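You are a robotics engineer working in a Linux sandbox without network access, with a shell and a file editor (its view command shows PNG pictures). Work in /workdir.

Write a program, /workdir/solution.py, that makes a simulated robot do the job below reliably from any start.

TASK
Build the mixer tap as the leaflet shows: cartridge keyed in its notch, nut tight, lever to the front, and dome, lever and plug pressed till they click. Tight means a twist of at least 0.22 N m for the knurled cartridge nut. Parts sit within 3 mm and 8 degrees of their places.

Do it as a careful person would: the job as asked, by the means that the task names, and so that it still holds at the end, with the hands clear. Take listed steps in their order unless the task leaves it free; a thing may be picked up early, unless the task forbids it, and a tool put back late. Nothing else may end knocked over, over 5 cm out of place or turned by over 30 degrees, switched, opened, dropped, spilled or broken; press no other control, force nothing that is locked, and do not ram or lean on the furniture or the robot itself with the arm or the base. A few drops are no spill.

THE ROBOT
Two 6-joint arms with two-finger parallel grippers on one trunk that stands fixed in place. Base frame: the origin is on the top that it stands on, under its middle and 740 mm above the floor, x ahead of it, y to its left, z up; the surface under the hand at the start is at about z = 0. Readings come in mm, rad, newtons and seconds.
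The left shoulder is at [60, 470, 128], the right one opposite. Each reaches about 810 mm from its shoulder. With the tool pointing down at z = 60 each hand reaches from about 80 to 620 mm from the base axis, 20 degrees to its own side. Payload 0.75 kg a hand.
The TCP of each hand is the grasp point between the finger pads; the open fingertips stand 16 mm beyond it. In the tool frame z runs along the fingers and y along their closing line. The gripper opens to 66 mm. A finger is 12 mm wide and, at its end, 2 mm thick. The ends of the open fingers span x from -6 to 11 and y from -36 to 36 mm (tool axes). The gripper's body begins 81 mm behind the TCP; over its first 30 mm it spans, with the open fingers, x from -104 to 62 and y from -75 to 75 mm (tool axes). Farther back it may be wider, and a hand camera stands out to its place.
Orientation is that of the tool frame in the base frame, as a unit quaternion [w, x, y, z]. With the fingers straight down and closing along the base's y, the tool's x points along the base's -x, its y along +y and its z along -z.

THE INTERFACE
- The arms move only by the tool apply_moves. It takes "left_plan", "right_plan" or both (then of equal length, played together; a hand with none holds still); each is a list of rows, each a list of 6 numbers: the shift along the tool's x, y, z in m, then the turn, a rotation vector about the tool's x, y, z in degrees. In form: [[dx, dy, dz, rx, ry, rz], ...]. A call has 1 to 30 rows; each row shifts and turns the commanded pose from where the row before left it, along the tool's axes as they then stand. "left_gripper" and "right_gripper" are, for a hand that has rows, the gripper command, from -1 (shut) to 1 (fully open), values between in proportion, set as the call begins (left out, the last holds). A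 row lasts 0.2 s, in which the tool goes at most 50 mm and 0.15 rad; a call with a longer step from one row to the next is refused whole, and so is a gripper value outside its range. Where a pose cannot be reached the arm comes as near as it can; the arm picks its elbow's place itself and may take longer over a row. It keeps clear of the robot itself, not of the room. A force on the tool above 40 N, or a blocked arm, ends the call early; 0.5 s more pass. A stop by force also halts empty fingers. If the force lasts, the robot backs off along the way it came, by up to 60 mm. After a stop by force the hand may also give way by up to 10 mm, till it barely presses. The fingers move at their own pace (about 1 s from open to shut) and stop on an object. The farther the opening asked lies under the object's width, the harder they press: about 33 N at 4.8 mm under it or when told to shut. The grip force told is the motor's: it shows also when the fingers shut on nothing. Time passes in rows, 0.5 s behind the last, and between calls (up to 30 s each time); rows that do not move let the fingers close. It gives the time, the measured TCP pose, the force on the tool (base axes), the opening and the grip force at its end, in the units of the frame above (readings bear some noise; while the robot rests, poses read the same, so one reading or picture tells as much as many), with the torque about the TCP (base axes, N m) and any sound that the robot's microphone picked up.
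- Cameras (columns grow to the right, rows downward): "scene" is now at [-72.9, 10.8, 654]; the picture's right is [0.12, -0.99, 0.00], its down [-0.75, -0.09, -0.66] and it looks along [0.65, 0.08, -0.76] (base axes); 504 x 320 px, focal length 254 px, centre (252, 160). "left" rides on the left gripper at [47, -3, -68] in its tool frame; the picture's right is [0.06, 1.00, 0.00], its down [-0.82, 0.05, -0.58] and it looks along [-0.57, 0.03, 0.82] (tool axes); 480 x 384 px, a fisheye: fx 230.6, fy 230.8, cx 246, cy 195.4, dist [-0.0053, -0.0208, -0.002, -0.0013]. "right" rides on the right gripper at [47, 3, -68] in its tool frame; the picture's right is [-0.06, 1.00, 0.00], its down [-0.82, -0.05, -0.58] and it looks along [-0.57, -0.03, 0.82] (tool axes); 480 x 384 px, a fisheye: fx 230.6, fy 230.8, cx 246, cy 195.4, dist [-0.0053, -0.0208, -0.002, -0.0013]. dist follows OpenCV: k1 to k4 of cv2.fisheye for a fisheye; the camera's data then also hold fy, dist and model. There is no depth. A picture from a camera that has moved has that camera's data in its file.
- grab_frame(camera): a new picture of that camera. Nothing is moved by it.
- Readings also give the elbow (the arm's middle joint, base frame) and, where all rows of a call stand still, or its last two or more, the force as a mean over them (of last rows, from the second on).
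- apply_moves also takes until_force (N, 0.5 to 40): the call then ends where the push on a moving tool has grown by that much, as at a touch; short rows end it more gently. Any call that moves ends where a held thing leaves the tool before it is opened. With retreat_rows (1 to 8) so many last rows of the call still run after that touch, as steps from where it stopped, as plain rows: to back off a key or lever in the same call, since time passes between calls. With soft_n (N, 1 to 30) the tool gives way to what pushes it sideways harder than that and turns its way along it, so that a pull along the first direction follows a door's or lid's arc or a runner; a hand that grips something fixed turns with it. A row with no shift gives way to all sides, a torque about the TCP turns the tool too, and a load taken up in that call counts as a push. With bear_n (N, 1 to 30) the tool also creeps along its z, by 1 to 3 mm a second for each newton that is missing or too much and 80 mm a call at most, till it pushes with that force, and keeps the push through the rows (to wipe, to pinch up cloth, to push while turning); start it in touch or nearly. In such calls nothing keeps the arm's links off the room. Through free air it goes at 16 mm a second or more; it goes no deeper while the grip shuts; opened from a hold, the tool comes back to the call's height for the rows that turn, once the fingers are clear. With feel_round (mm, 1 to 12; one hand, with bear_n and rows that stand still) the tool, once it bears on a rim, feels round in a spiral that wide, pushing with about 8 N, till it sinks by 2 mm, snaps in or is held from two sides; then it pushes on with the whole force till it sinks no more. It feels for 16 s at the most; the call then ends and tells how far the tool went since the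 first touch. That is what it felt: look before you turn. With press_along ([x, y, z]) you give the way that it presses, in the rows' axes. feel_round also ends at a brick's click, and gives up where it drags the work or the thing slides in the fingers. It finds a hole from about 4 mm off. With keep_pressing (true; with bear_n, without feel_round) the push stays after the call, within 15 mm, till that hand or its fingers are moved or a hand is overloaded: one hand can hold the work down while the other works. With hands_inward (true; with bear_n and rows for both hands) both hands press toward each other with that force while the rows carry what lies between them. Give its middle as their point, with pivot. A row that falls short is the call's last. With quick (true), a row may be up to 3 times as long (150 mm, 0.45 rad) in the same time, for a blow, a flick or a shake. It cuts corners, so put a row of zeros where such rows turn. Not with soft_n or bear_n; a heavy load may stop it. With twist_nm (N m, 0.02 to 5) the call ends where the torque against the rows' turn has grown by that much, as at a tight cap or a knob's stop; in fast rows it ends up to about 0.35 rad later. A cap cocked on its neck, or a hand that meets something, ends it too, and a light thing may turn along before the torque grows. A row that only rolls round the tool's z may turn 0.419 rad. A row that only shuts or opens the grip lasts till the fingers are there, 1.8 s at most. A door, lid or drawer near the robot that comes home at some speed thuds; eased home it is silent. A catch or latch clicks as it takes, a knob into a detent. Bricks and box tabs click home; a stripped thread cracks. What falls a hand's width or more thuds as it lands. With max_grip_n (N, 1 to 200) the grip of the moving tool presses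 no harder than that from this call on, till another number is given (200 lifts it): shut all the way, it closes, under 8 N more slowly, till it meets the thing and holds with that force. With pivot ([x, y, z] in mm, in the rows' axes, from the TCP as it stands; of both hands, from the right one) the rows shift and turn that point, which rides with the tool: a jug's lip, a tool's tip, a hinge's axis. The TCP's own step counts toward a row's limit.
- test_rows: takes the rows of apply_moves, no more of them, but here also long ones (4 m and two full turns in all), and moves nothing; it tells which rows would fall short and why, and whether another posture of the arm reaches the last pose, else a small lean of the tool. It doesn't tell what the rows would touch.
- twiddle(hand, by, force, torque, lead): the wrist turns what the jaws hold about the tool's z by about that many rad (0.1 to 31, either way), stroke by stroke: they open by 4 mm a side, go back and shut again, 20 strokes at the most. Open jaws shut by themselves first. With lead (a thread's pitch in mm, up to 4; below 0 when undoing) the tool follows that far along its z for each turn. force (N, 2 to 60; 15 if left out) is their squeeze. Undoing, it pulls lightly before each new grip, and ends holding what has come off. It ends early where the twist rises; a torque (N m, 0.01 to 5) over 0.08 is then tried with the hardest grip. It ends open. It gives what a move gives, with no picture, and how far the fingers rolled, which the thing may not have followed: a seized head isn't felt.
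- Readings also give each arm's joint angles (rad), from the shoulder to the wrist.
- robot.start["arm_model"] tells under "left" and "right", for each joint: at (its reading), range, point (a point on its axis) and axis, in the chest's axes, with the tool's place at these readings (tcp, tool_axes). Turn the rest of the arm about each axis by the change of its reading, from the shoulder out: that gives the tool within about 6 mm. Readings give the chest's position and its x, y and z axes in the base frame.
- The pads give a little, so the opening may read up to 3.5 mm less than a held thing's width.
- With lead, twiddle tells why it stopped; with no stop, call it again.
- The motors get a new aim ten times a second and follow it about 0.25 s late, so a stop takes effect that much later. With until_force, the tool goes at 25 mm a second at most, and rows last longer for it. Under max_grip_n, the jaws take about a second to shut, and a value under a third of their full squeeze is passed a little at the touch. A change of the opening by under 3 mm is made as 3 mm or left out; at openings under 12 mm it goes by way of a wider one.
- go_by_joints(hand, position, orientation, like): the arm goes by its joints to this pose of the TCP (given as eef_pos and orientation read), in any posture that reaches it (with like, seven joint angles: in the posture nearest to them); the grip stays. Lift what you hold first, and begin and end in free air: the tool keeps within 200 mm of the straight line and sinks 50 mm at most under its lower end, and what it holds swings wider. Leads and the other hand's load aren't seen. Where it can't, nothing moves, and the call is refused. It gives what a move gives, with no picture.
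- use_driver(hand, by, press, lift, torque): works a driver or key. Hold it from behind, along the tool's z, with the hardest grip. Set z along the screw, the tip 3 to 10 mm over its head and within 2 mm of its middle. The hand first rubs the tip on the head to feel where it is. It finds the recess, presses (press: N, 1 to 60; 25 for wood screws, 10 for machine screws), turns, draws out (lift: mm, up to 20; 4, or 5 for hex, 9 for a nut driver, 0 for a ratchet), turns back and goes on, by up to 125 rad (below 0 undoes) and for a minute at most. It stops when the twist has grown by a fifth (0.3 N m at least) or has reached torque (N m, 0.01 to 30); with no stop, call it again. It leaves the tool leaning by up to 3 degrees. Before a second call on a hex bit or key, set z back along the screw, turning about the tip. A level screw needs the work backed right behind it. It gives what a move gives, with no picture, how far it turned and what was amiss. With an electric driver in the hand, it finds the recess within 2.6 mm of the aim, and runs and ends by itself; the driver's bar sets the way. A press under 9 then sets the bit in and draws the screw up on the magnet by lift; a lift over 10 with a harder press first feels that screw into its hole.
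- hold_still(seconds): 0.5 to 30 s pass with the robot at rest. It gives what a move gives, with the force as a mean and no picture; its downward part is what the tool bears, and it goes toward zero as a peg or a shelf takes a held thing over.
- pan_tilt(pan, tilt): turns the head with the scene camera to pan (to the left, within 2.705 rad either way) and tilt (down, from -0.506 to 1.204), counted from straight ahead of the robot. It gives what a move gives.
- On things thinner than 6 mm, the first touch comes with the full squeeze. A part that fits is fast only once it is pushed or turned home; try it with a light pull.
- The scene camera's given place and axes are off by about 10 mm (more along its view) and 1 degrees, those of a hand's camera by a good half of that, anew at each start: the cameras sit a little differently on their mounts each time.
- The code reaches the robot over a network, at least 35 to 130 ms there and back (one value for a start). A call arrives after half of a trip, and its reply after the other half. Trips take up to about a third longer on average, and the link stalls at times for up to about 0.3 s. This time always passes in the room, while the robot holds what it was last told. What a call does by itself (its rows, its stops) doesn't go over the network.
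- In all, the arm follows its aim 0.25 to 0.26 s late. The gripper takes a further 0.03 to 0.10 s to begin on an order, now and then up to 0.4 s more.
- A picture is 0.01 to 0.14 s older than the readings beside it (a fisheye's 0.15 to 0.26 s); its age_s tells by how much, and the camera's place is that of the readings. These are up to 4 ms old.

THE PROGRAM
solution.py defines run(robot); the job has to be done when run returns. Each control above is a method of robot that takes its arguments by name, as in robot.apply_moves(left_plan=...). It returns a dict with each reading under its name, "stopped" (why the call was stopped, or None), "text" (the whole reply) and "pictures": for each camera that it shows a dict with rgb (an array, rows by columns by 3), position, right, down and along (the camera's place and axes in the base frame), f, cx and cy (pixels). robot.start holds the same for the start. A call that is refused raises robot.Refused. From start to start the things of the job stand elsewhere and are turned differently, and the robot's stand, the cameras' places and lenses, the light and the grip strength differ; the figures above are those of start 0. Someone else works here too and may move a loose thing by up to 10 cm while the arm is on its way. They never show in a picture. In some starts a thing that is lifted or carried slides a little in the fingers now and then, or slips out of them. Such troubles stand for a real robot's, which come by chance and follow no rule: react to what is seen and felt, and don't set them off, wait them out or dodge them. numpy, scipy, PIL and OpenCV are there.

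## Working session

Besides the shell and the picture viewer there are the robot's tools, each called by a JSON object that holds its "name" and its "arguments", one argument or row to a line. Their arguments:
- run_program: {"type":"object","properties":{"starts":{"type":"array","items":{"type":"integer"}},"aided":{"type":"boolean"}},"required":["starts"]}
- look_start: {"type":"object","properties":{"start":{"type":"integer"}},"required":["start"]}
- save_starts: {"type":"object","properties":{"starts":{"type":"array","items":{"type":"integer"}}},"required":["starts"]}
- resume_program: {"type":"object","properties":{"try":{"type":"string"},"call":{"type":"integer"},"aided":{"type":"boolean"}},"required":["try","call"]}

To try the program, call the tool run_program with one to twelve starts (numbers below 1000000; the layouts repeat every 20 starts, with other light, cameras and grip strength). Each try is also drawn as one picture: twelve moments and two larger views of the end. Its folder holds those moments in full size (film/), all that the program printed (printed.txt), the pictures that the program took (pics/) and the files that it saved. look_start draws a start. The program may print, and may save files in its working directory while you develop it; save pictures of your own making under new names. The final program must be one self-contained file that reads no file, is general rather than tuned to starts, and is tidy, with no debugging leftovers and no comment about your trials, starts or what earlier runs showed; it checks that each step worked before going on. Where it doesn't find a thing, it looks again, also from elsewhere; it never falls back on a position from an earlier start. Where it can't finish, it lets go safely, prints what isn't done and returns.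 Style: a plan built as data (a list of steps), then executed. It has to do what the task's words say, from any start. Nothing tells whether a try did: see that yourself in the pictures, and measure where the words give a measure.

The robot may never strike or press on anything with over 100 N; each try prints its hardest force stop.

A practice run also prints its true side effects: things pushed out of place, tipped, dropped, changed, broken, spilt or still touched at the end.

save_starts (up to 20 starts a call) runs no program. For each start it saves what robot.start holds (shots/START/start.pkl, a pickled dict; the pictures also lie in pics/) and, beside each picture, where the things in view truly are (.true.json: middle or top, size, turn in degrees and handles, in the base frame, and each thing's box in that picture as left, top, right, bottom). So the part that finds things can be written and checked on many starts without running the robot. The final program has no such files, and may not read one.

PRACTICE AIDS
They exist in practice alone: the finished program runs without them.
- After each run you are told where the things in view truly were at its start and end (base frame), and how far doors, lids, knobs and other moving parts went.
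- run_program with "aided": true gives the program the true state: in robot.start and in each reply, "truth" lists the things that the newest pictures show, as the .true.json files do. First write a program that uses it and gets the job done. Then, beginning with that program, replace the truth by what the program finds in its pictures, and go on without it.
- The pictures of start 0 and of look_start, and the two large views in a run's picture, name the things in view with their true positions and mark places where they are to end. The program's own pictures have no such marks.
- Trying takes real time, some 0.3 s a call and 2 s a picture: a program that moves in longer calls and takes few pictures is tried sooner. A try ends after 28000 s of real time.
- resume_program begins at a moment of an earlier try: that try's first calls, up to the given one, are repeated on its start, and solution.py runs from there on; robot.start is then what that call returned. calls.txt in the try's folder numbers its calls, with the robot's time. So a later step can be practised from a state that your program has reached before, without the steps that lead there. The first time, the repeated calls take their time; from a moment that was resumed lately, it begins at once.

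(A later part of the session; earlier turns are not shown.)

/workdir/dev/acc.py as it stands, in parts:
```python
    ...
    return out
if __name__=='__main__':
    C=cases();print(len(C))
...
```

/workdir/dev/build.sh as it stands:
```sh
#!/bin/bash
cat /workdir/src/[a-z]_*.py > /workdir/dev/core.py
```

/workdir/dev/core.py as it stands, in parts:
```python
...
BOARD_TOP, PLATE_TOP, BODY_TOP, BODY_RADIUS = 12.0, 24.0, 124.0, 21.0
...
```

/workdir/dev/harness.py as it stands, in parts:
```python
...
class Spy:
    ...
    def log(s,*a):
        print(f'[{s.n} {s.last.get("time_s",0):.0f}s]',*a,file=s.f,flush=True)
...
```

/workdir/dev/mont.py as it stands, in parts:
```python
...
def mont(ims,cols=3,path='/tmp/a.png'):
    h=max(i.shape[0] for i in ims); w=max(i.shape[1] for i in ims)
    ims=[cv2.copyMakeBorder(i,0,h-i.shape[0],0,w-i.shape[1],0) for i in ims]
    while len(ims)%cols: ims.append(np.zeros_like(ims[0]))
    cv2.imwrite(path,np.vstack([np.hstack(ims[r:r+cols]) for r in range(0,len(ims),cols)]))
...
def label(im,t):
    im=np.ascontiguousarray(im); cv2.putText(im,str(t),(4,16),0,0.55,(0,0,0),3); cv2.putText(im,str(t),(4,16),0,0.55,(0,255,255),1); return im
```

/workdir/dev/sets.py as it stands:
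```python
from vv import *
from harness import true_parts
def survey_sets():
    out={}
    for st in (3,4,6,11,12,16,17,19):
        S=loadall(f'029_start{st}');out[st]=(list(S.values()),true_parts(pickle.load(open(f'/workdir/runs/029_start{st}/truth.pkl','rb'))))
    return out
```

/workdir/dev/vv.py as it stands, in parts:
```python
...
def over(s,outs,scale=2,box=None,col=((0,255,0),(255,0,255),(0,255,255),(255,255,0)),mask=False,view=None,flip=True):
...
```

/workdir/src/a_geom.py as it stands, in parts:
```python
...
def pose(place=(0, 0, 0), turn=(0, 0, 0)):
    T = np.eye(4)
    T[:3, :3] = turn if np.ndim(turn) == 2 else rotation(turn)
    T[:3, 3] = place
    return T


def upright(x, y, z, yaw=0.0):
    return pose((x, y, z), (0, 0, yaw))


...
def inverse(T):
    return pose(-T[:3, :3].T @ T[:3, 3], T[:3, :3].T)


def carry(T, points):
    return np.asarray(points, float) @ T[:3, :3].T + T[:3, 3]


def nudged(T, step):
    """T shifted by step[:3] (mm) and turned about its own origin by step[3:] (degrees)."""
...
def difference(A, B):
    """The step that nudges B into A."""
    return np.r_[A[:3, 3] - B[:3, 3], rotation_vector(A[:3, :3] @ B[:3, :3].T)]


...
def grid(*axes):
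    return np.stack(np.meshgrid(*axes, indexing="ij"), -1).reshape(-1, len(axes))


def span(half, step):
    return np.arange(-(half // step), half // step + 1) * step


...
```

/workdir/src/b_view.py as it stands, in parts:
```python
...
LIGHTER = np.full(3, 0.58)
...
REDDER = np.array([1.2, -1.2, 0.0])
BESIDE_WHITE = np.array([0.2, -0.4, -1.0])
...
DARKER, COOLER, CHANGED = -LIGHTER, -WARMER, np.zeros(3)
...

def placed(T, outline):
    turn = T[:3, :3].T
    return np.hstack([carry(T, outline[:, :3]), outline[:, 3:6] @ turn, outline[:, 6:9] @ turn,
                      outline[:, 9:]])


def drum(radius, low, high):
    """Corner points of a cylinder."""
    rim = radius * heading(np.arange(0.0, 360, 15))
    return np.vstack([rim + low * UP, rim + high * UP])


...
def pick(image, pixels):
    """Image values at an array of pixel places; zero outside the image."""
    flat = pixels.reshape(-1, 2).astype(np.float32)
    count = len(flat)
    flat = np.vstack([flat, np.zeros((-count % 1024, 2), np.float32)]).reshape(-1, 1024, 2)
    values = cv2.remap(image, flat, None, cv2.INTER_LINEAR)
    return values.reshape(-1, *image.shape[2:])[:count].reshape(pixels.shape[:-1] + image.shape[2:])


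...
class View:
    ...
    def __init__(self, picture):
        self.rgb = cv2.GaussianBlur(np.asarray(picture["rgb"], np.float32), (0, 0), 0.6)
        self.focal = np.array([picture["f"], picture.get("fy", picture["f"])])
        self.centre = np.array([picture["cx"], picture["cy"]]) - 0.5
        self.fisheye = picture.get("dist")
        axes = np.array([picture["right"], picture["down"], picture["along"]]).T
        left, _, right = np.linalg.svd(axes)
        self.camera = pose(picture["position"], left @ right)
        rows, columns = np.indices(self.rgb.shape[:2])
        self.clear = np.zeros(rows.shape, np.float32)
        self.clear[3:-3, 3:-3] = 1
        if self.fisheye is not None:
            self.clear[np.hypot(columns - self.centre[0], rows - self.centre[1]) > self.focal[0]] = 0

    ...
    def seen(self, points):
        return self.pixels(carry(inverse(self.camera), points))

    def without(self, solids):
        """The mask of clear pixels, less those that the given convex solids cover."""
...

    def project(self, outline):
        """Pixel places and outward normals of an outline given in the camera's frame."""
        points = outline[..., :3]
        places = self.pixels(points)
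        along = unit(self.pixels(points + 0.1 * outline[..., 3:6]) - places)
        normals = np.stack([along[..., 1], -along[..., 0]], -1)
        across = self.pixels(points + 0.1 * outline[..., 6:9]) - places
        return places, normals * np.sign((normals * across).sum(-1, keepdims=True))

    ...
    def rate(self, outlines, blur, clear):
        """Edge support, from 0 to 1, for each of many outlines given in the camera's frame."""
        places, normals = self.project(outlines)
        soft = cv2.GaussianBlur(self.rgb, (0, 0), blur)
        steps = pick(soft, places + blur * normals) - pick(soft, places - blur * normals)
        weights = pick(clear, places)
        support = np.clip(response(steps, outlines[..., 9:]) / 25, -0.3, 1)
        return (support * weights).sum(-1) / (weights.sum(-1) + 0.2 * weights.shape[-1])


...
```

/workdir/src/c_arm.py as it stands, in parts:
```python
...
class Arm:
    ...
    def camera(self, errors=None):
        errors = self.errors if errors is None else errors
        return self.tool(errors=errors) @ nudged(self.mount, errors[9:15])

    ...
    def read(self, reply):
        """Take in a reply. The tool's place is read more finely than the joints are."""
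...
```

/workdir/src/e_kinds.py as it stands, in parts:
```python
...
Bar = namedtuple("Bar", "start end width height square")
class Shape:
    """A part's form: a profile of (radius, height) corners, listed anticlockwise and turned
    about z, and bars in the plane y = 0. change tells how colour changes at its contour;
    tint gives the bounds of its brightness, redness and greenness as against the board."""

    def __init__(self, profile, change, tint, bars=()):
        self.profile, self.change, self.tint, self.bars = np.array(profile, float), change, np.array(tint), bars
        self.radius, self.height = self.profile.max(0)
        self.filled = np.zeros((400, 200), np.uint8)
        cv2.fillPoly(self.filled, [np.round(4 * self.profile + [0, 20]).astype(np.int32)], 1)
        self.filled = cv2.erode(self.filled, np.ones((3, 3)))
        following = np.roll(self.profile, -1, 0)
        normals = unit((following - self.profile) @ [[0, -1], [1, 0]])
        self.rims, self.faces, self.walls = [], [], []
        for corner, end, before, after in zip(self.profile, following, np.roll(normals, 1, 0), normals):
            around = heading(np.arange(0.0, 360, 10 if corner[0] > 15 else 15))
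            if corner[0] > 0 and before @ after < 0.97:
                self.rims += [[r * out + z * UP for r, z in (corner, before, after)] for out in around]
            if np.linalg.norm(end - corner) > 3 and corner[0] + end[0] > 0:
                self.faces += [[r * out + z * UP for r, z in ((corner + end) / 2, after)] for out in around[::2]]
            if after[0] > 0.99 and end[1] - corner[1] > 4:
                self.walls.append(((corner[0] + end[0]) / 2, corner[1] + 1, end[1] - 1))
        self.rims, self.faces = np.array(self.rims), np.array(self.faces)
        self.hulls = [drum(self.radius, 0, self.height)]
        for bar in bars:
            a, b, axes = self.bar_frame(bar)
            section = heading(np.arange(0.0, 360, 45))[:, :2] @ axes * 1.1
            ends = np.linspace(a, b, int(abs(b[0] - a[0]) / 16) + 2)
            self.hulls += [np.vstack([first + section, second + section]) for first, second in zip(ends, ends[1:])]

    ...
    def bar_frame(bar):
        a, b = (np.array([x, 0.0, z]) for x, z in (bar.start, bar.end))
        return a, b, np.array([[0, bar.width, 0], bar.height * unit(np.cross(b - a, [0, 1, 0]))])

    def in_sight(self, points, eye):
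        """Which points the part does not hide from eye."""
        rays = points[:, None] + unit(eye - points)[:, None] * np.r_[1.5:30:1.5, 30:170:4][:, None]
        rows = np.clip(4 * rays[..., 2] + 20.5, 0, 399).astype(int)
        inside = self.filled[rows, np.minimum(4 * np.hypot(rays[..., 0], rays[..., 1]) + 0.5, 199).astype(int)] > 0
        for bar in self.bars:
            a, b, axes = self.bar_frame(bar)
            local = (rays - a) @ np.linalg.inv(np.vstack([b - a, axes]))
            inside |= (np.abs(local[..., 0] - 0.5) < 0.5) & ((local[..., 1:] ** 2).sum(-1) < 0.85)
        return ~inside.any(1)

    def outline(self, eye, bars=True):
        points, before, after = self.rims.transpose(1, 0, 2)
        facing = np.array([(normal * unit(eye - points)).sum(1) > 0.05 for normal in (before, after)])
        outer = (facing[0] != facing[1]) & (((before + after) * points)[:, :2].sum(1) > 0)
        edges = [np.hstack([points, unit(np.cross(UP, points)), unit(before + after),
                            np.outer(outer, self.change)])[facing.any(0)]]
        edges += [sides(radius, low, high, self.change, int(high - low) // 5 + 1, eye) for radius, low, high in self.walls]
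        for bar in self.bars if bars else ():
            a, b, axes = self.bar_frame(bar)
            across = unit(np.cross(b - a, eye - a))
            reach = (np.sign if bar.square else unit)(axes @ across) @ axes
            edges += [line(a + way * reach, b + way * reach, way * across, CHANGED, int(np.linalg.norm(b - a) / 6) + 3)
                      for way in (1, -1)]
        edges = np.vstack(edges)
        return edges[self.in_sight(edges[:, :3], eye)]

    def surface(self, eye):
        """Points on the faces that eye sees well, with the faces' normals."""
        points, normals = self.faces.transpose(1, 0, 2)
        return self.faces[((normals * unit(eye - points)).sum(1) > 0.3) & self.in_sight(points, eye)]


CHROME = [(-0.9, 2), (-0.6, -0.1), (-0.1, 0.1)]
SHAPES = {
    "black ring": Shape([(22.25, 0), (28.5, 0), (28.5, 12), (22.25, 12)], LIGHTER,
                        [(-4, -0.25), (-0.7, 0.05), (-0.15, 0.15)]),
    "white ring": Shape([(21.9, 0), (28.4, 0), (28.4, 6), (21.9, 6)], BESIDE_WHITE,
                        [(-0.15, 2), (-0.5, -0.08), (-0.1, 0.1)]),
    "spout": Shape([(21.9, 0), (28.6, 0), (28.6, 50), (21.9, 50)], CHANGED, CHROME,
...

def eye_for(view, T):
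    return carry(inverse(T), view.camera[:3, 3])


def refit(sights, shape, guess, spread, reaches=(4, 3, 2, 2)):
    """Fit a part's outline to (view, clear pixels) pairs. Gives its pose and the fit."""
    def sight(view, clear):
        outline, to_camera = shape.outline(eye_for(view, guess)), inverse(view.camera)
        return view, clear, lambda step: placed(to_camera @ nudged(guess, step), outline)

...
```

View /tmp/a.png

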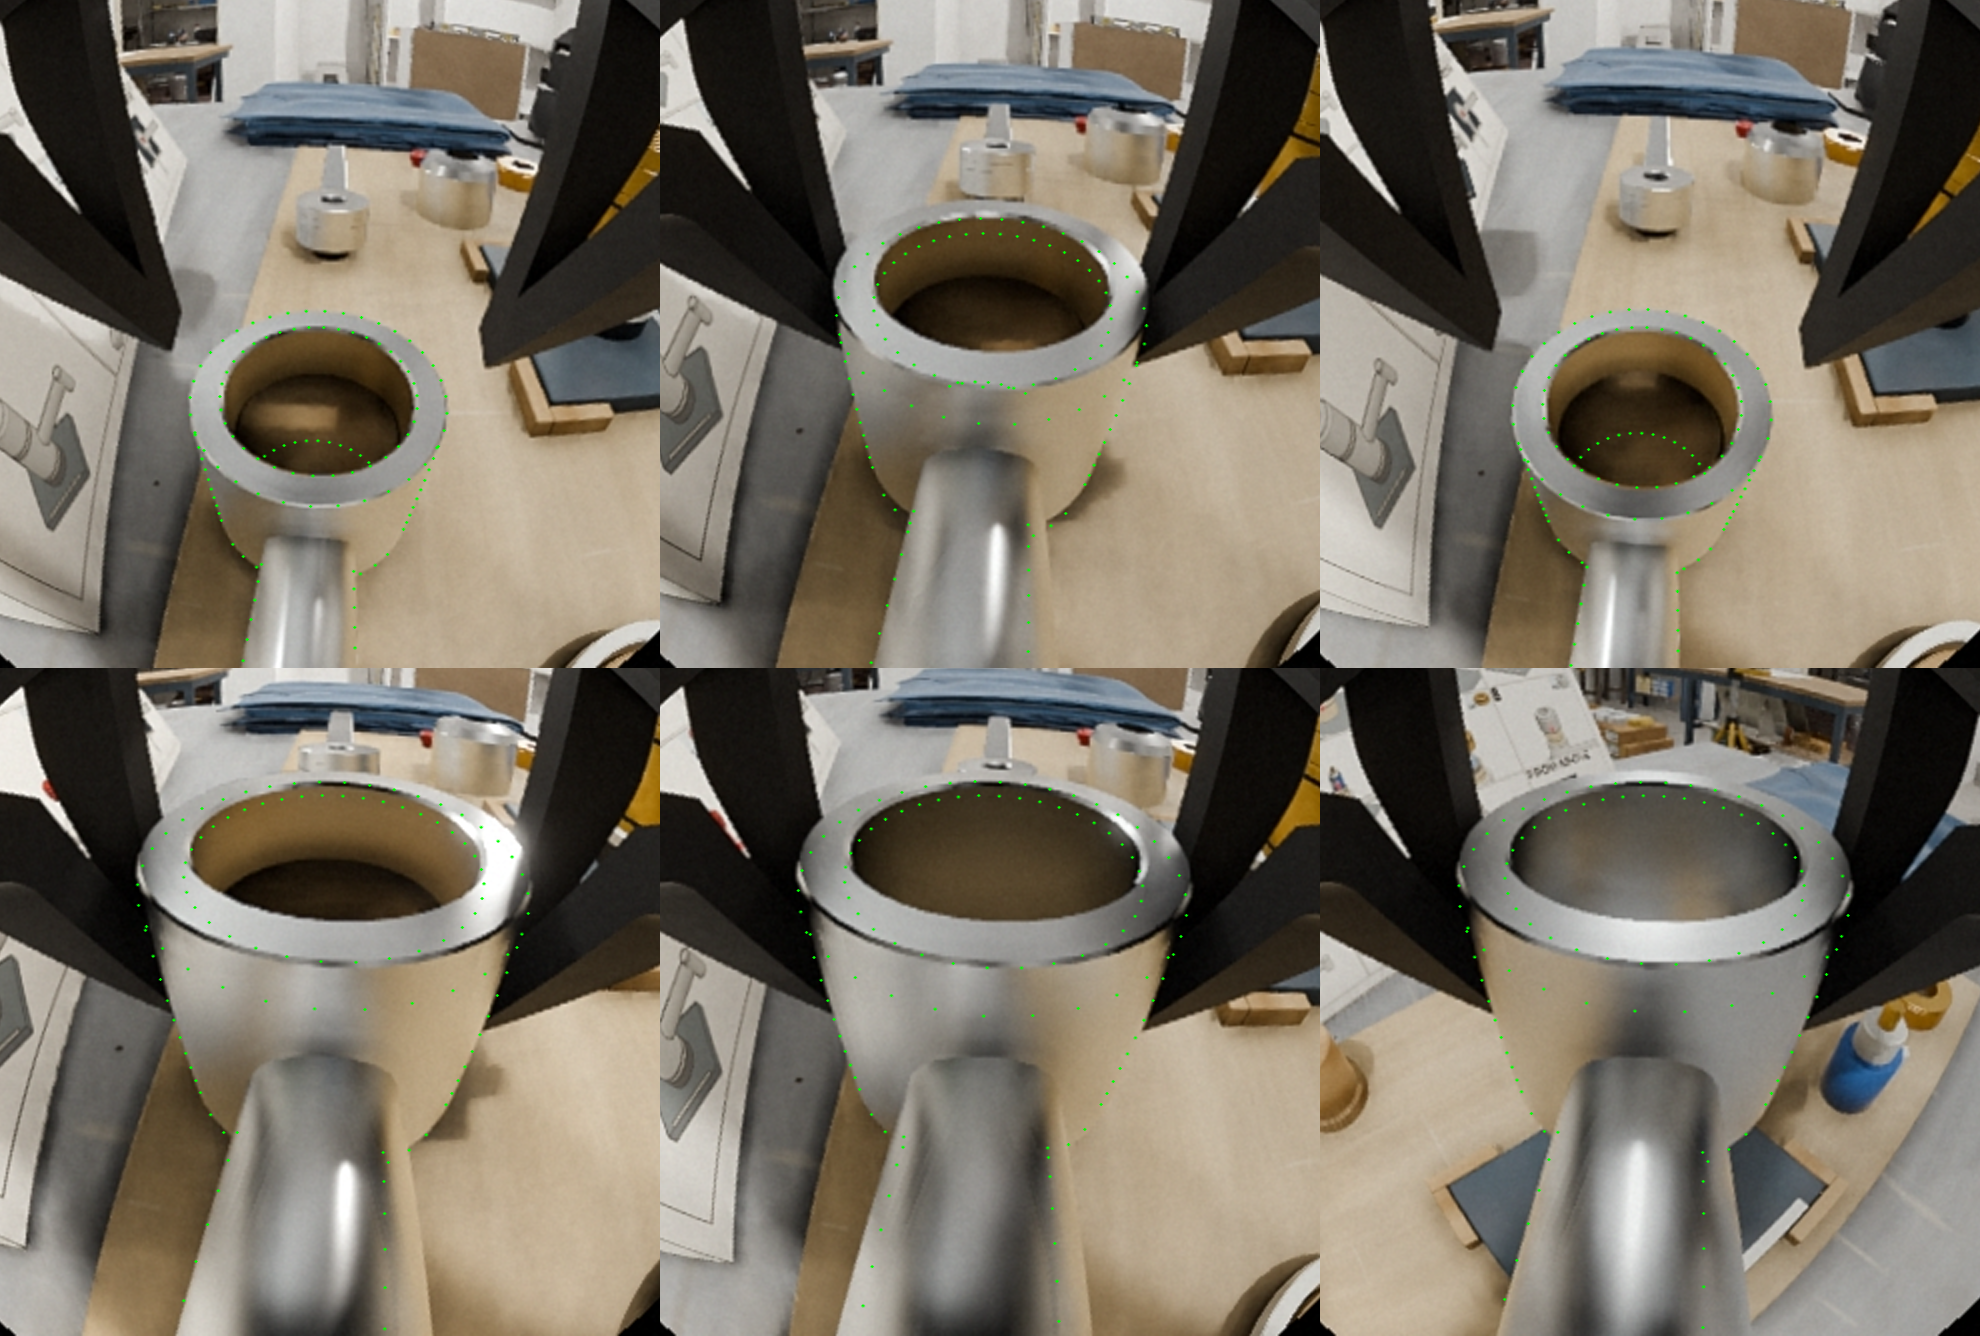

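```bash
cd /workdir && python - <<'EOF'
p='src/a_geom.py';s=open(p).read()
s=s.replace('''def carry(T, points):
    return np.asarray(points, float) @ T[:3, :3].T + T[:3, 3]
''','''def carry(T, points):
    """Points moved by a pose, or by each of an array of poses."""
    shift = T[:3, 3] if T.ndim == 2 else T[:, None, :3, 3]
    return np.asarray(points, float) @ np.swapaxes(T[..., :3, :3], -1, -2) + shift
''')
open(p,'w').write(s)
p='src/b_view.py';s=open(p).read()
a=s.index('def placed');b=s.index('def drum')
s=s[:a]+'''def placed(T, outline):
    """An outline moved by a pose, or by each of an array of poses."""
    points, turn = carry(T, outline[:, :3]), np.swapaxes(T[..., :3, :3], -1, -2)
    return np.concatenate([points, outline[:, 3:6] @ turn, outline[:, 6:9] @ turn, outline[:, 9:] + 0 * points], -1)


'''+s[b:]
s=s.replace('''        soft = cv2.GaussianBlur(self.rgb, (0, 0), blur)
''','''        if blur not in self.blurred:
            self.blurred[blur] = cv2.GaussianBlur(self.rgb, (0, 0), blur)
        soft = self.blurred[blur]
''')
s=s.replace('''        rows, columns = np.indices(self.rgb.shape[:2])
''','''        self.blurred, self.white = {}, np.ones(3)
        rows, columns = np.indices(self.rgb.shape[:2])
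''')
s=s.replace('''    def project(self, outline):''','''    def balance(self, points):
        """Take the usual colour at these points as the measure of all colours."""
        places = self.seen(points)
        places = places[pick(self.clear, places) > 0.99]
        if len(places):
            self.white = np.median(pick(self.rgb, places), 0) + 4

    def tints(self, points):
        """Brightness, redness and greenness at points, and which of them are in sight."""
        places = self.seen(points)
        logs = np.log((pick(self.rgb, places) + 4) / self.white)
        return logs @ np.array([[1 / 3, 1, -0.5], [1 / 3, 0, 1], [1 / 3, -1, -0.5]]), pick(self.clear, places)

    def project(self, outline):''')
open(p,'w').write(s)
EOF
cat >> src/e_kinds.py <<'EOF'


def tint_share(view, shape, poses):
    """For each pose: which share of the part's faces has its colour there."""
    faces = shape.surface(eye_for(view, poses[len(poses) // 2]))
    if shape.tint is CHROME:
        faces = faces[faces[:, 1] @ poses[0, 2, :3] > 0.5]
    tints, weights = view.tints(carry(poses, faces[:, 0]))
    right = ((tints > np.min(shape.tint, 1)) & (tints < np.max(shape.tint, 1))).all(-1)
    return (right * weights).sum(1) / (weights.sum(1) + 0.1 * len(faces) + 0.1)


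def support(sights, shape, poses, blur=2, bars=True):
    """For each of some neighbouring poses: how well the pictures' edges bear it out."""
    total = 0
    for view, clear in sights:
        outline = shape.outline(eye_for(view, poses[len(poses) // 2]), bars)
        total += view.rate(placed(inverse(view.camera) @ poses, outline[::len(outline) // 70 + 1]), blur, clear)
    return total / len(sights)


def shifted(T, shifts):
    return T + np.pad(shifts[:, :, None], ((0, 0), (0, 1), (3, 0)))


def best_sights(sights, place, count):
    """The nearest views that show the space around a place."""
    around = place + drum(25, 0, 25)[::3]
    worth = [pick(clear, view.seen(around)).mean() ** 2 / np.linalg.norm(view.camera[:3, 3] - place) for view, clear in sights]
    return [sights[k] for k in np.argsort(worth)[::-1][:count] if worth[k] > 0.0008]


Find = namedtuple("Find", "merit pose share tint")


def judge(sights, shape, guess, spread, reaches=(4, 3, 2)):
    where, fit = refit(sights, shape, guess, spread, reaches)
    where, fit = refit(sights, shape, where, spread, (3, 2))
    tint = np.mean([tint_share(view, shape, where[None])[0] for view, _ in sights])
    return Find(fit.share * min(1, 0.4 + tint), where, fit.share, tint)


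def search(sights, shape, tiles, count=5):
    """Upright parts of this shape in 64 mm tiles, the likeliest first."""
    guesses = []
    for tile in tiles:
        near = best_sights(sights, tile, 3)
        poses = shifted(pose(tile), grid(span(32, 4), span(32, 4), [0]))
        tints = sum(tint_share(view, shape, poses) for view, _ in near) / max(len(near), 1) + np.zeros(len(poses))
        if tints.max() > 0.25:
            poses, tints = poses[tints > 0.25], tints[tints > 0.25]
            merits = support(near, shape, poses, bars=False) * (0.5 + tints)
            guesses.append((merits.max(), poses[merits.argmax()]))
    finds = []
    for merit, guess in sorted(guesses, key=lambda entry: -entry[0]):
        if len(finds) < count and all(np.linalg.norm(find.pose[:3, 3] - guess[:3, 3]) > 7 for find in finds):
            near = best_sights(sights, guess[:3, 3], 5)
            if shape.bars:
                turns = [guess @ upright(0, 0, 0, yaw) for yaw in range(0, 360, 3)]
                guess = turns[np.argmax(np.concatenate([support(near, shape, group) for group in np.split(np.array(turns), 24)]))]
            finds.append(judge(near, shape, guess, np.diag([3.0, 3, 3, 2, 2, 4]) ** 2))
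    return sorted(finds, key=lambda find: -find.merit)
EOF
sed -i 's/self.profile, self.change, self.tint, self.bars = np.array(profile, float), change, np.array(tint), bars/self.profile, self.change, self.tint, self.bars = np.array(profile, float), change, tint, bars/' src/e_kinds.py
bash dev/build.sh; cd dev; cat > det.py <<'EOF'
from sets import *
import time
WOOD=grid(np.arange(-60.,180,20),np.arange(-280.,290,20),[BOARD_TOP]);WOOD=WOOD[(WOOD[:,0]>60)|(np.abs(WOOD[:,1])>75)]
def sights_of(V):
    out=[]
    for s in V:
        v=s['view'];v.blurred={};v.balance(WOOD);out.append((v,v.without([drum(22,24,125)])))
    return out
if __name__=='__main__':
  S=survey_sets()
  tiles=grid(np.arange(-64.,200,64),span(320,64),[12,20])
  for st,(V,T) in S.items():
    sights=sights_of(V)
    for name,sh in SHAPES.items():
        t=time.time();F=search(sights,sh,tiles);t=time.time()-t
        tr=[p for n,p in T if n==name];row=''
        for f in F[:4]:
            d=min((difference(f.pose,p) for p in tr),key=lambda d:np.linalg.norm(d[:3]))
            if np.linalg.norm(d[:3])<6: row+=f' | OK {f.merit:.2f} s{f.share:.2f} t{f.tint:.2f} d{np.linalg.norm(d[:3]):.1f}'+(f' y{d[5]:.0f}' if sh.bars else '')
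            else: row+=f' | -- {f.merit:.2f} s{f.share:.2f} t{f.tint:.2f} {f.pose[:3,3].round().astype(int)}'
        print(st,name,f'{t:.1f}s',row,flush=True)
EOF
python det.py
```

```text
3 black ring 0.7s  | OK 0.56 s0.60 t0.53 d0.5 | OK 0.36 s0.43 t0.44 d5.9 | -- 0.27 s0.27 t0.85 [ 27 -38  15] | -- 0.24 s0.24 t0.85 [ 27 -34  10]
3 white ring 1.1s  | OK 0.76 s0.76 t0.78 d0.7 | OK 0.76 s0.76 t0.78 d0.7 | OK 0.76 s0.76 t0.70 d0.6 | OK 0.76 s0.76 t0.70 d0.6
3 spout 2.4s  | OK 0.58 s0.58 t0.90 d1.8 y0 | OK 0.46 s0.46 t0.80 d3.6 y1 | -- 0.20 s0.32 t0.22 [-30 133  12] | -- 0.20 s0.20 t0.90 [-77 340  24]
3 cartridge 1.4s  | -- 0.22 s0.23 t0.52 [138 350  24] | -- 0.19 s0.19 t0.72 [ -43 -306    8] | -- 0.19 s0.19 t0.80 [ 138 -332    5] | -- 0.18 s0.21 t0.48 [ -40 -305   14]
3 nut 0.5s  | OK 0.75 s0.75 t0.68 d0.6 | OK 0.75 s0.75 t0.68 d0.6 | OK 0.75 s0.75 t0.68 d0.6 | OK 0.74 s0.74 t0.68 d0.7
3 dome 1.4s  | OK 0.59 s0.59 t0.90 d1.7 | -- 0.19 s0.19 t0.69 [-27 -46  13] | -- 0.19 s0.19 t0.64 [-28 -48  22] | -- 0.19 s0.19 t0.72 [151 -73   9]
3 lever 1.8s  | OK 0.57 s0.57 t0.87 d0.9 y0 | OK 0.55 s0.55 t0.87 d1.2 y0 | -- 0.31 s0.33 t0.55 [ -27 -129   16] | -- 0.24 s0.28 t0.47 [ -32 -123   15]
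3 plug 0.3s  | OK 0.59 s0.59 t0.89 d2.1
4 black ring 0.8s  | OK 0.66 s0.68 t0.57 d0.4 | -- 0.36 s0.44 t0.43 [-30 135  10] | -- 0.24 s0.24 t0.82 [ 27 -40  14] | -- 0.23 s0.23 t0.83 [ 27 -40  23]
4 white ring 1.1s  | OK 0.76 s0.76 t0.76 d0.9 | OK 0.76 s0.76 t0.76 d1.0 | OK 0.76 s0.76 t0.76 d0.8 | OK 0.75 s0.75 t0.77 d1.6
4 spout 2.6s  | OK 0.65 s0.65 t0.90 d1.0 y-0 | OK 0.64 s0.64 t0.90 d1.0 y-0 | -- 0.26 s0.26 t0.60 [  41 -114    8] | -- 0.22 s0.22 t0.90 [193  96  20]
4 cartridge 1.5s  | OK 0.52 s0.69 t0.35 d0.4 y-81 | -- 0.22 s0.22 t0.65 [ 185 -304   14] | -- 0.20 s0.20 t0.73 [ 187 -307   10] | -- 0.18 s0.21 t0.45 [ -44 -307   10]
4 nut 0.5s  | OK 0.81 s0.81 t0.71 d0.9 | OK 0.81 s0.81 t0.71 d0.9 | OK 0.79 s0.79 t0.75 d0.4 | OK 0.79 s0.79 t0.75 d0.4
4 dome 1.4s  | OK 0.67 s0.67 t0.90 d2.0 | -- 0.21 s0.26 t0.41 [-36 226  18] | -- 0.21 s0.35 t0.18 [-30 133   4] | -- 0.20 s0.20 t0.67 [-27 -50  19]
4 lever 1.8s  | OK 0.56 s0.56 t0.85 d0.9 y1 | -- 0.40 s0.40 t0.88 [147 -59  14] | -- 0.29 s0.30 t0.55 [ -38 -104   20] | -- 0.25 s0.25 t0.89 [-35  -7  11]
4 plug 0.3s  | OK 0.63 s0.63 t0.87 d1.9
6 black ring 0.7s  | OK 0.64 s0.67 t0.57 d0.6 | -- 0.28 s0.40 t0.31 [-28 132   9] | -- 0.26 s0.26 t0.86 [ 27 -39  14] | -- 0.20 s0.20 t0.69 [ 26 -33  20]
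6 white ring 0.9s  | OK 0.77 s0.77 t0.79 d0.8 | OK 0.77 s0.77 t0.79 d0.8 | OK 0.77 s0.77 t0.76 d1.1 | OK 0.77 s0.77 t0.76 d1.1
6 spout 2.3s  | OK 0.62 s0.62 t0.86 d1.8 y0 | OK 0.62 s0.62 t0.86 d1.7 y0 | -- 0.41 s0.41 t0.70 [168 288  10] | -- 0.21 s0.21 t0.86 [217 -84  20]
6 cartridge 1.3s  | OK 0.44 s0.62 t0.31 d1.0 y-156 | -- 0.22 s0.22 t0.60 [  76 -305   13] | -- 0.17 s0.17 t0.72 [ -39 -306    9] | -- 0.16 s0.18 t0.52 [ 186 -302   17]
6 nut 0.5s  | OK 0.77 s0.77 t0.69 d0.5 | OK 0.77 s0.77 t0.69 d0.5 | OK 0.77 s0.77 t0.69 d0.6 | -- 0.18 s0.21 t0.45 [154  99  12]
6 dome 1.4s  | OK 0.56 s0.56 t0.88 d1.2 | OK 0.56 s0.56 t0.88 d1.1 | -- 0.22 s0.23 t0.57 [175 332   5] | -- 0.21 s0.21 t0.85 [222 -69  14]Traceback (most recent call last):
  File "/workdir/dev/det.py", line 15, in <module>
    t=time.time();F=search(sights,sh,tiles);t=time.time()-t
                    ~~~~~~^^^^^^^^^^^^^^^^^
  File "/workdir/dev/core.py", line 811, in search
    finds.append(judge(near, shape, guess, np.diag([3.0, 3, 3, 2, 2, 4]) ** 2))
                 ~~~~~^^^^^^^^^^^^^^^^^^^^^^^^^^^^^^^^^^^^^^^^^^^^^^^^^^^^^^^^
  File "/workdir/dev/core.py", line 789, in judge
    tint = np.mean([tint_share(view, shape, where[None])[0] for view, _ in sights])
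                    ~~~~~~~~~~^^^^^^^^^^^^^^^^^^^^^^^^^^
  File "/workdir/dev/core.py", line 758, in tint_share
    tints, weights = view.tints(carry(poses, faces[:, 0]))
                     ~~~~~~~~~~^^^^^^^^^^^^^^^^^^^^^^^^^^^
  File "/workdir/dev/core.py", line 214, in tints
    logs = np.log((pick(self.rgb, places) + 4) / self.white)
                   ~~~~^^^^^^^^^^^^^^^^^^
  File "/workdir/dev/core.py", line 154, in pick
    values = cv2.remap(image, flat, None, cv2.INTER_LINEAR)
cv2.error: OpenCV(4.12.0) /io/opencv/modules/imgproc/src/imgwarp.cpp:1703: error: (-215:Assertion failed) !_map1.empty() in function 'remap'
```

```bash
cd /workdir/dev; python - <<'EOF'
from det import *
S=survey_sets();ims=[]
for st in (3,4,6,11,12):
    V,T=S[st];sights=sights_of(V);p=[p for n,p in T if n=='cartridge'][0]
    near=best_sights(sights,p[:3,3],7)
    row=[]
    for v,c in near:
        s=[s for s in V if s['view'] is v][0]
        im=cv2.resize(over(s,[],6,box=(carry(p,[0,0,35]),32)),(256,256))
        e=eye_for(v,p)
        row.append(label(im,f"{st} az{np.degrees(np.arctan2(e[1],e[0])):.0f} el{np.degrees(np.arctan2(e[2]-30,np.hypot(*e[:2]))):.0f}"))
    ims+=row+[np.zeros((256,256,3),np.uint8)]*(7-len(row))
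mont(ims,7)
EOF
```

```text
(no output)
```

View /tmp/a.png

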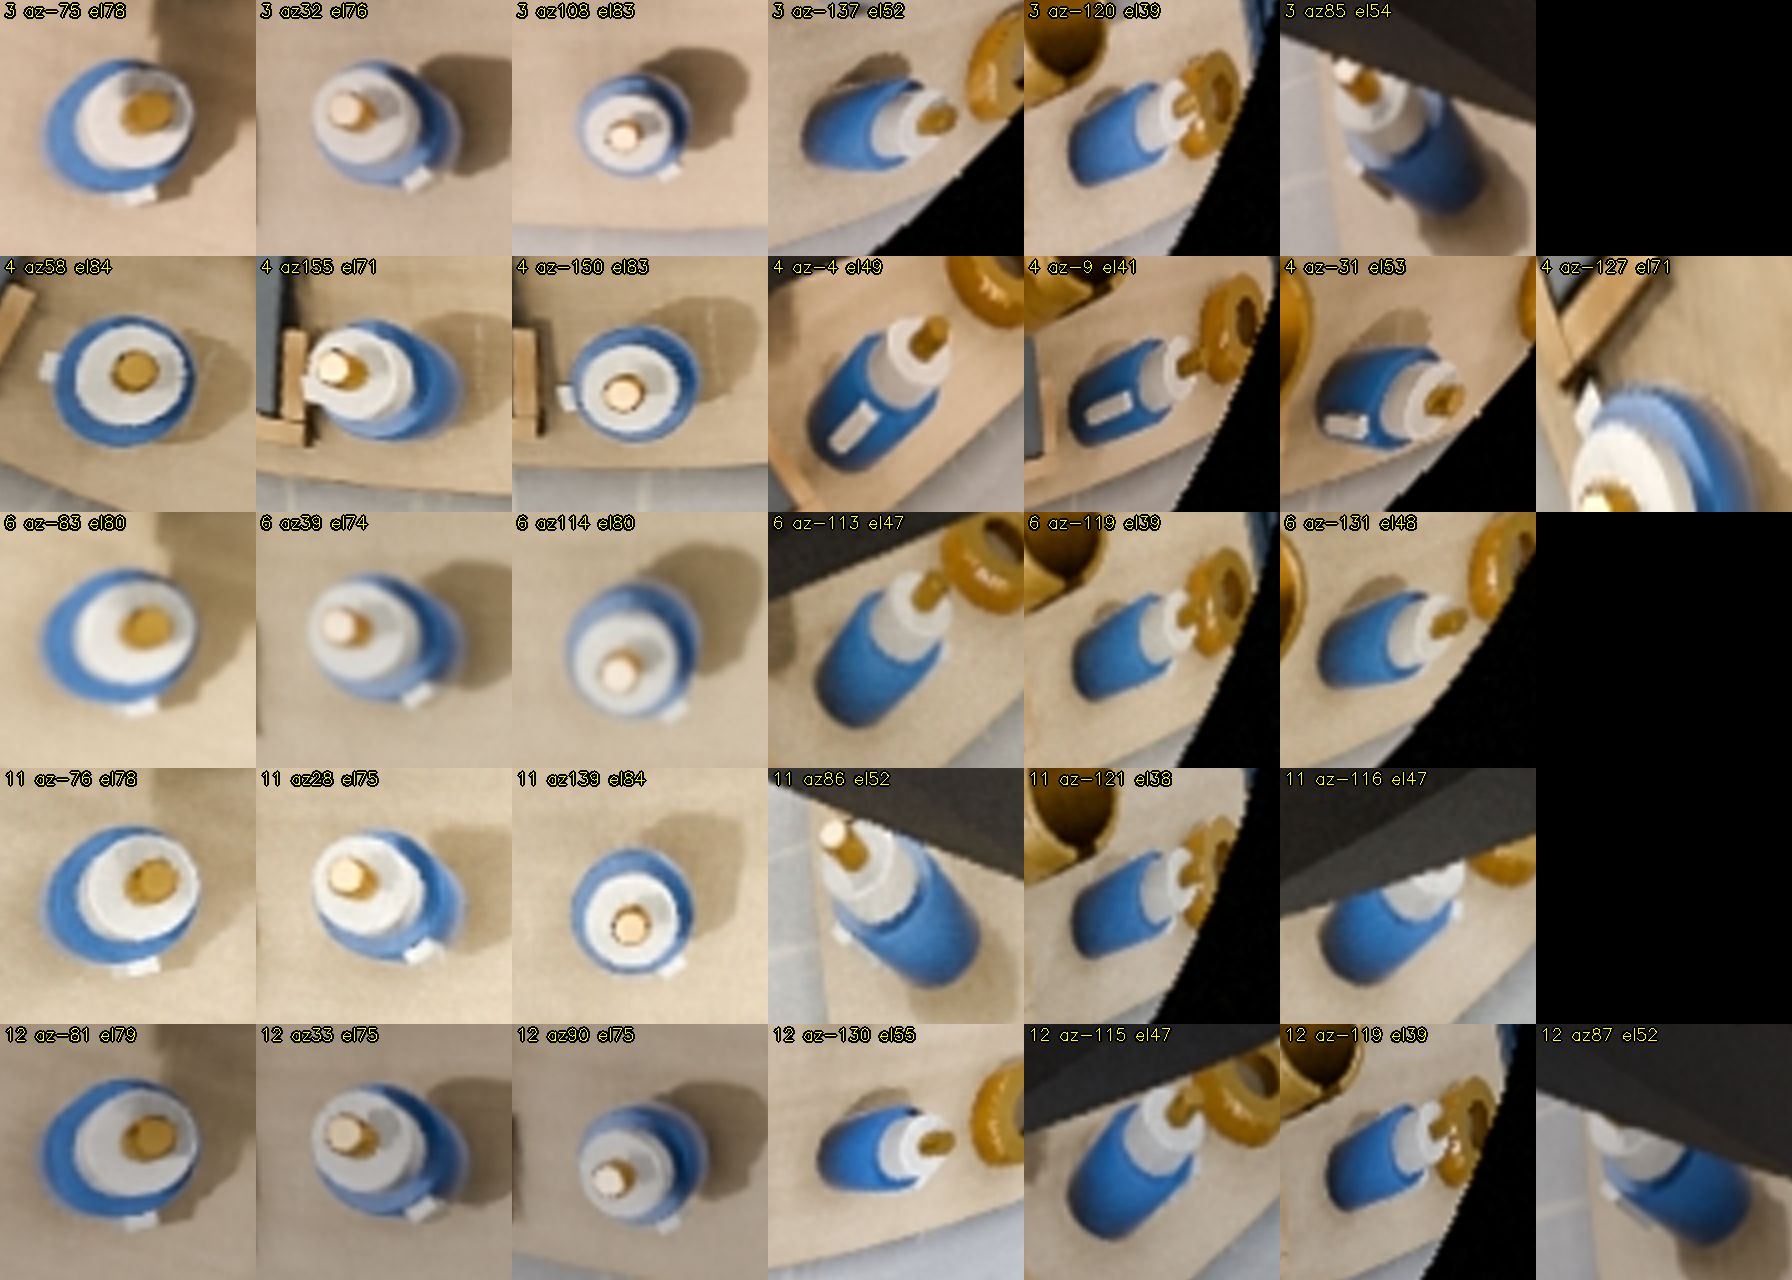

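```bash
cd /workdir && python - <<'EOF'
p='src/b_view.py';s=open(p).read()
s=s.replace("np.zeros((-count % 1024, 2), np.float32)","np.zeros((1024 - count % 1024, 2), np.float32)")
open(p,'w').write(s)
p='src/e_kinds.py';s=open(p).read()
s=s.replace('''    about z, and bars in the plane y = 0. change tells how colour changes at its contour;
    tint gives the bounds of its brightness, redness and greenness as against the board."""

    def __init__(self, profile, change, tint, bars=()):''','''    about z, and bars in the plane y = 0. change tells how colour changes at its contour;
    the profile's sides whose numbers are in tinted have the colour tint."""

    def __init__(self, profile, change, tint, tinted, bars=()):''')
s=s.replace('''        for corner, end, before, after in zip(self.profile, following, np.roll(normals, 1, 0), normals):
''','''        for side, (corner, end) in enumerate(zip(self.profile, following)):
            before, after = normals[side - 1], normals[side]
''')
s=s.replace("if np.linalg.norm(end - corner) > 3 and corner[0] + end[0] > 0:","if side in tinted:")
s=s.replace("def in_sight(self, points, eye):","def in_sight(self, points, eye, bars=True):")
s=s.replace('''        for bar in self.bars:
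            a, b, axes = self.bar_frame(bar)
            local''','''        for bar in self.bars if bars else ():
            a, b, axes = self.bar_frame(bar)
            local''')
s=s.replace("return edges[self.in_sight(edges[:, :3], eye)]","return edges[self.in_sight(edges[:, :3], eye, bars)]")
s=s.replace('''        """Points on the faces that eye sees well, with the faces' normals."""
        points, normals = self.faces.transpose(1, 0, 2)
        return self.faces[(''','''        """Points on the tinted faces that eye sees well."""
        points, normals = self.faces.transpose(1, 0, 2)
        return points[(''')
a=s.index('CHROME =');b=s.index('def eye_for')
s=s[:a]+'''# Bounds of brightness, redness and greenness, as logarithms against the board's wood.
BLACK = [(-4, -0.25), (-0.7, 0.05), (-0.15, 0.15)]
WHITE = [(-0.15, 2), (-0.6, -0.08), (-0.1, 0.1)]
CHROME = [(-0.9, 2), (-0.6, -0.1), (-0.1, 0.1)]
BLUE = [(-3, 1), (-4, -0.45), (-0.5, 0.7)]
BRASS = [(-2, 1), (-0.1, 4), (0.06, 1.5)]
RED = [(-2, 1), (0.1, 4), (-1.5, -0.12)]
SHAPES = {
    "black ring": Shape([(22.25, 0), (28.5, 0), (28.5, 12), (22.25, 12)], LIGHTER, BLACK, (0, 1, 2)),
    "white ring": Shape([(21.9, 0), (28.4, 0), (28.4, 6), (21.9, 6)], BESIDE_WHITE, WHITE, (0, 2)),
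    "spout": Shape([(21.9, 0), (28.6, 0), (28.6, 50), (21.9, 50)], CHANGED, CHROME, (0, 2),
                   [Bar((30, 24.1), (146, 68.5), 10.2, 10.2, False), Bar((158.4, 53), (158.4, 85), 11.7, 11.7, False)]),
    "cartridge": Shape([(0, 0.3), (17, 0.3), (17, 40), (12, 40), (12, 55), (4.9, 55), (4.9, 69), (0, 69)],
                       CHANGED, BLUE, (1, 2), [Bar((18.7, 17), (18.7, 38.5), 3.3, 2.1, True)]),
    "nut": Shape([(21.5, 0), (24.45, 0), (24.7, 18.9), (12.5, 19.2), (12.5, 16), (21.5, 16)], COOLER, BRASS, (1, 2, 4)),
    "dome": Shape([(26, 0), (28.8, 0), (29.05, 36), (26, 42), (13.3, 46.1), (13.3, 40), (26, 38)], CHANGED, CHROME, (3,)),
    "lever": Shape([(6, 0), (20.3, 0), (20.7, 24.8), (7.3, 26), (7.3, 17), (0, 17), (0, 14), (6, 14)],
                   CHANGED, CHROME, (0, 2), [Bar((22, 18.7), (94, 35.3), 7.6, 3, True)]),
    "plug": Shape([(0, 0), (5.8, 0), (6.2, 6.7), (8.85, 6.7), (8.85, 12.5), (7, 14.6), (0, 14.6)],
                  -REDDER, RED, (0, 1, 3, 5)),
}


'''+s[b:]
a=s.index('def tint_share');b=s.index('def support')
s=s[:a]+'''def tint_share(view, shape, poses):
    """For each of some neighbouring poses: the share of the part's faces that has its colour."""
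    faces = shape.surface(eye_for(view, poses[len(poses) // 2]))
    right, in_sight = view.tinted(carry(poses, faces), shape.tint)
    return right.sum(1) / (in_sight.sum(1) + 0.1 * len(faces) + 0.1)


'''+s[b:]
s=s.replace('''                turns = [guess @ upright(0, 0, 0, yaw) for yaw in range(0, 360, 3)]
                guess = turns[np.argmax(np.concatenate([support(near, shape, group) for group in np.split(np.array(turns), 24)]))]
''','''                guess = find_front(near, shape, guess)
''')
s=s.replace('''def search(''','''def find_front(sights, shape, guess):
    """The guess, turned to where the pictures show the part's tube, handle or white key."""
    turns = np.array([upright(0, 0, 0, yaw) for yaw in range(0, 360, 3)])
    if shape.tint is not BLUE:
        return guess @ turns[np.concatenate([support(sights, shape, guess @ group) for group in np.split(turns, 24)]).argmax()]
    guess, _ = refit(sights, shape, guess, np.diag([3.0, 3, 3, 2, 2, 0.1]) ** 2)
    keys, whiteness = carry(turns, grid([18.5, 20], [-2, 0, 2], [24, 31, 38])), 0
    for view, _ in sights:
        in_sight = shape.in_sight(keys.reshape(-1, 3), eye_for(view, guess), bars=False).reshape(len(turns), -1)
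        whiteness += (view.tinted(carry(guess, keys), WHITE)[0] * in_sight).sum(1)
    return guess @ turns[np.argmax(sum(np.roll(whiteness, by) for by in (-1, 0, 1)))]


def search(''')
open(p,'w').write(s)
p='src/b_view.py';s=open(p).read()
a=s.index('    def tints');b=s.index('    def project')
s=s[:a]+'''    def tinted(self, points, tint):
        """Which points show a colour within the bounds tint, and which are in sight."""
        places = self.seen(points)
        colours = np.log((pick(self.rgb, places) + 4) / self.white) @ [[1 / 3, 1, -0.5], [1 / 3, 0, 1], [1 / 3, -1, -0.5]]
        in_sight = pick(self.clear, places) > 0.99
        return ((colours > np.min(tint, 1)) & (colours < np.max(tint, 1))).all(-1) & in_sight, in_sight

'''+s[b:]
open(p,'w').write(s)
EOF
bash dev/build.sh; cd dev; sed -i 's/for f in F\[:4\]:/G=[]\n        for f in F:\n            if all(np.linalg.norm(f.pose[:2,3]-g.pose[:2,3])>15 for g in G): G.append(f)\n        for f in G[:3]:/' det.py; python det.py | cut -c1-150
```

```text
3 black ring 0.7s  | OK 0.59 s0.60 t0.58 d0.5 | -- 0.27 s0.27 t0.83 [ 27 -38  15]
3 white ring 1.1s  | OK 0.76 s0.76 t0.90 d0.7 | OK 0.76 s0.76 t0.90 d0.6
3 spout 2.4s  | OK 0.58 s0.58 t0.90 d1.8 y0 | -- 0.20 s0.32 t0.22 [-30 133  12] | -- 0.20 s0.20 t0.90 [-77 340  24]
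3 cartridge 0.8s  | OK 0.63 s0.63 t0.68 d0.2 y-83 | -- 0.20 s0.20 t0.84 [ 138 -334    3] | -- 0.15 s0.15 t0.66 [ 225 -323    6]
3 nut 0.5s  | OK 0.75 s0.75 t0.68 d0.6
3 dome 1.4s  | OK 0.59 s0.59 t0.90 d1.7 | -- 0.19 s0.19 t0.69 [-27 -46  13] | -- 0.19 s0.19 t0.72 [151 -73   9]
3 lever 1.7s  | OK 0.57 s0.57 t0.90 d0.9 y0 | -- 0.31 s0.33 t0.53 [ -27 -129   16] | -- 0.27 s0.28 t0.56 [  52 -109   21]
3 plug 0.3s  | OK 0.59 s0.59 t0.89 d2.1
4 black ring 0.8s  | OK 0.68 s0.68 t0.64 d0.4 | -- 0.25 s0.25 t0.87 [ 28 -38  15]
4 white ring 1.0s  | OK 0.76 s0.76 t0.90 d0.9 | OK 0.75 s0.75 t0.90 d1.6
4 spout 2.3s  | OK 0.65 s0.65 t0.90 d1.0 y-0 | -- 0.23 s0.25 t0.53 [  45 -125    7] | -- 0.22 s0.22 t0.90 [193  96  20]
4 cartridge 0.8s  | OK 0.73 s0.73 t0.84 d0.3 y-0 | -- 0.22 s0.22 t0.59 [ 186 -306   11]
4 nut 0.5s  | OK 0.81 s0.81 t0.70 d0.9
4 dome 1.4s  | OK 0.66 s0.66 t0.90 d2.0 | -- 0.21 s0.26 t0.41 [-36 226  18] | -- 0.20 s0.20 t0.66 [-27 -50  19]
4 lever 1.7s  | OK 0.56 s0.56 t0.90 d0.9 y1 | -- 0.29 s0.29 t0.60 [  52 -110   18] | -- 0.29 s0.29 t0.57 [ -39 -100   23]
4 plug 0.3s  | OK 0.63 s0.63 t0.87 d1.9
6 black ring 0.8s  | OK 0.67 s0.67 t0.64 d0.6 | -- 0.26 s0.26 t0.84 [ 27 -39  14]
6 white ring 1.0s  | OK 0.77 s0.77 t0.90 d0.8 | OK 0.77 s0.77 t0.90 d1.1
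6 spout 2.4s  | OK 0.62 s0.62 t0.86 d1.8 y0 | -- 0.21 s0.21 t0.86 [217 -84  20] | -- 0.20 s0.20 t0.85 [221 -69   9]
6 cartridge 0.8s  | OK 0.63 s0.63 t0.77 d0.9 y-1 | -- 0.18 s0.18 t0.80 [ 140 -331    6] | -- 0.16 s0.16 t0.65 [ 211 -321    7]
6 nut 0.6s  | OK 0.77 s0.77 t0.69 d0.5 | -- 0.18 s0.21 t0.46 [154  99  12] | -- 0.00 s0.00 t0.16 [-13  33  20]
6 dome 1.5s  | OK 0.56 s0.56 t0.88 d1.2 | -- 0.22 s0.23 t0.54 [175 332   5] | -- 0.21 s0.21 t0.85 [222 -69  14]
6 lever 1.8s  | OK 0.58 s0.58 t0.90 d0.8 y0 | -- 0.28 s0.28 t0.57 [ -34 -120   25] | -- 0.18 s0.18 t0.90 [208 -67  23]
6 plug 0.3s  | OK 0.60 s0.60 t0.87 d2.1Traceback (most recent call last):
  File "/workdir/dev/det.py", line 15, in <module>
    t=time.time();F=search(sights,sh,tiles);t=time.time()-t
                    ~~~~~~^^^^^^^^^^^^^^^^^
  File "/workdir/dev/core.py", line 825, in search
    finds.append(judge(near, shape, guess, np.diag([3.0, 3, 3, 2, 2, 4]) ** 2))
                 ~~~~~^^^^^^^^^^^^^^^^^^^^^^^^^^^^^^^^^^^^^^^^^^^^^^^^^^^^^^^^
  File "/workdir/dev/core.py", line 789, in judge
    where, fit = refit(sights, shape, guess, spread, reaches)
                 ~~~~~^^^^^^^^^^^^^^^^^^^^^^^^^^^^^^^^^^^^^^^
  File "/workdir/dev/core.py", line 754, in refit
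    fit = fit_edges([sight(*pair) for pair in sights], spread, reaches)
  File "/workdir/dev/core.py", line 272, in fit_edges
    edges, normals, found, in_sight = map(np.concatenate, zip(*matches))
    ^^^^^^^^^^^^^^^^^^^^^^^^^^^^^^^
ValueError: not enough values to unpack (expected 4, got 0)
```

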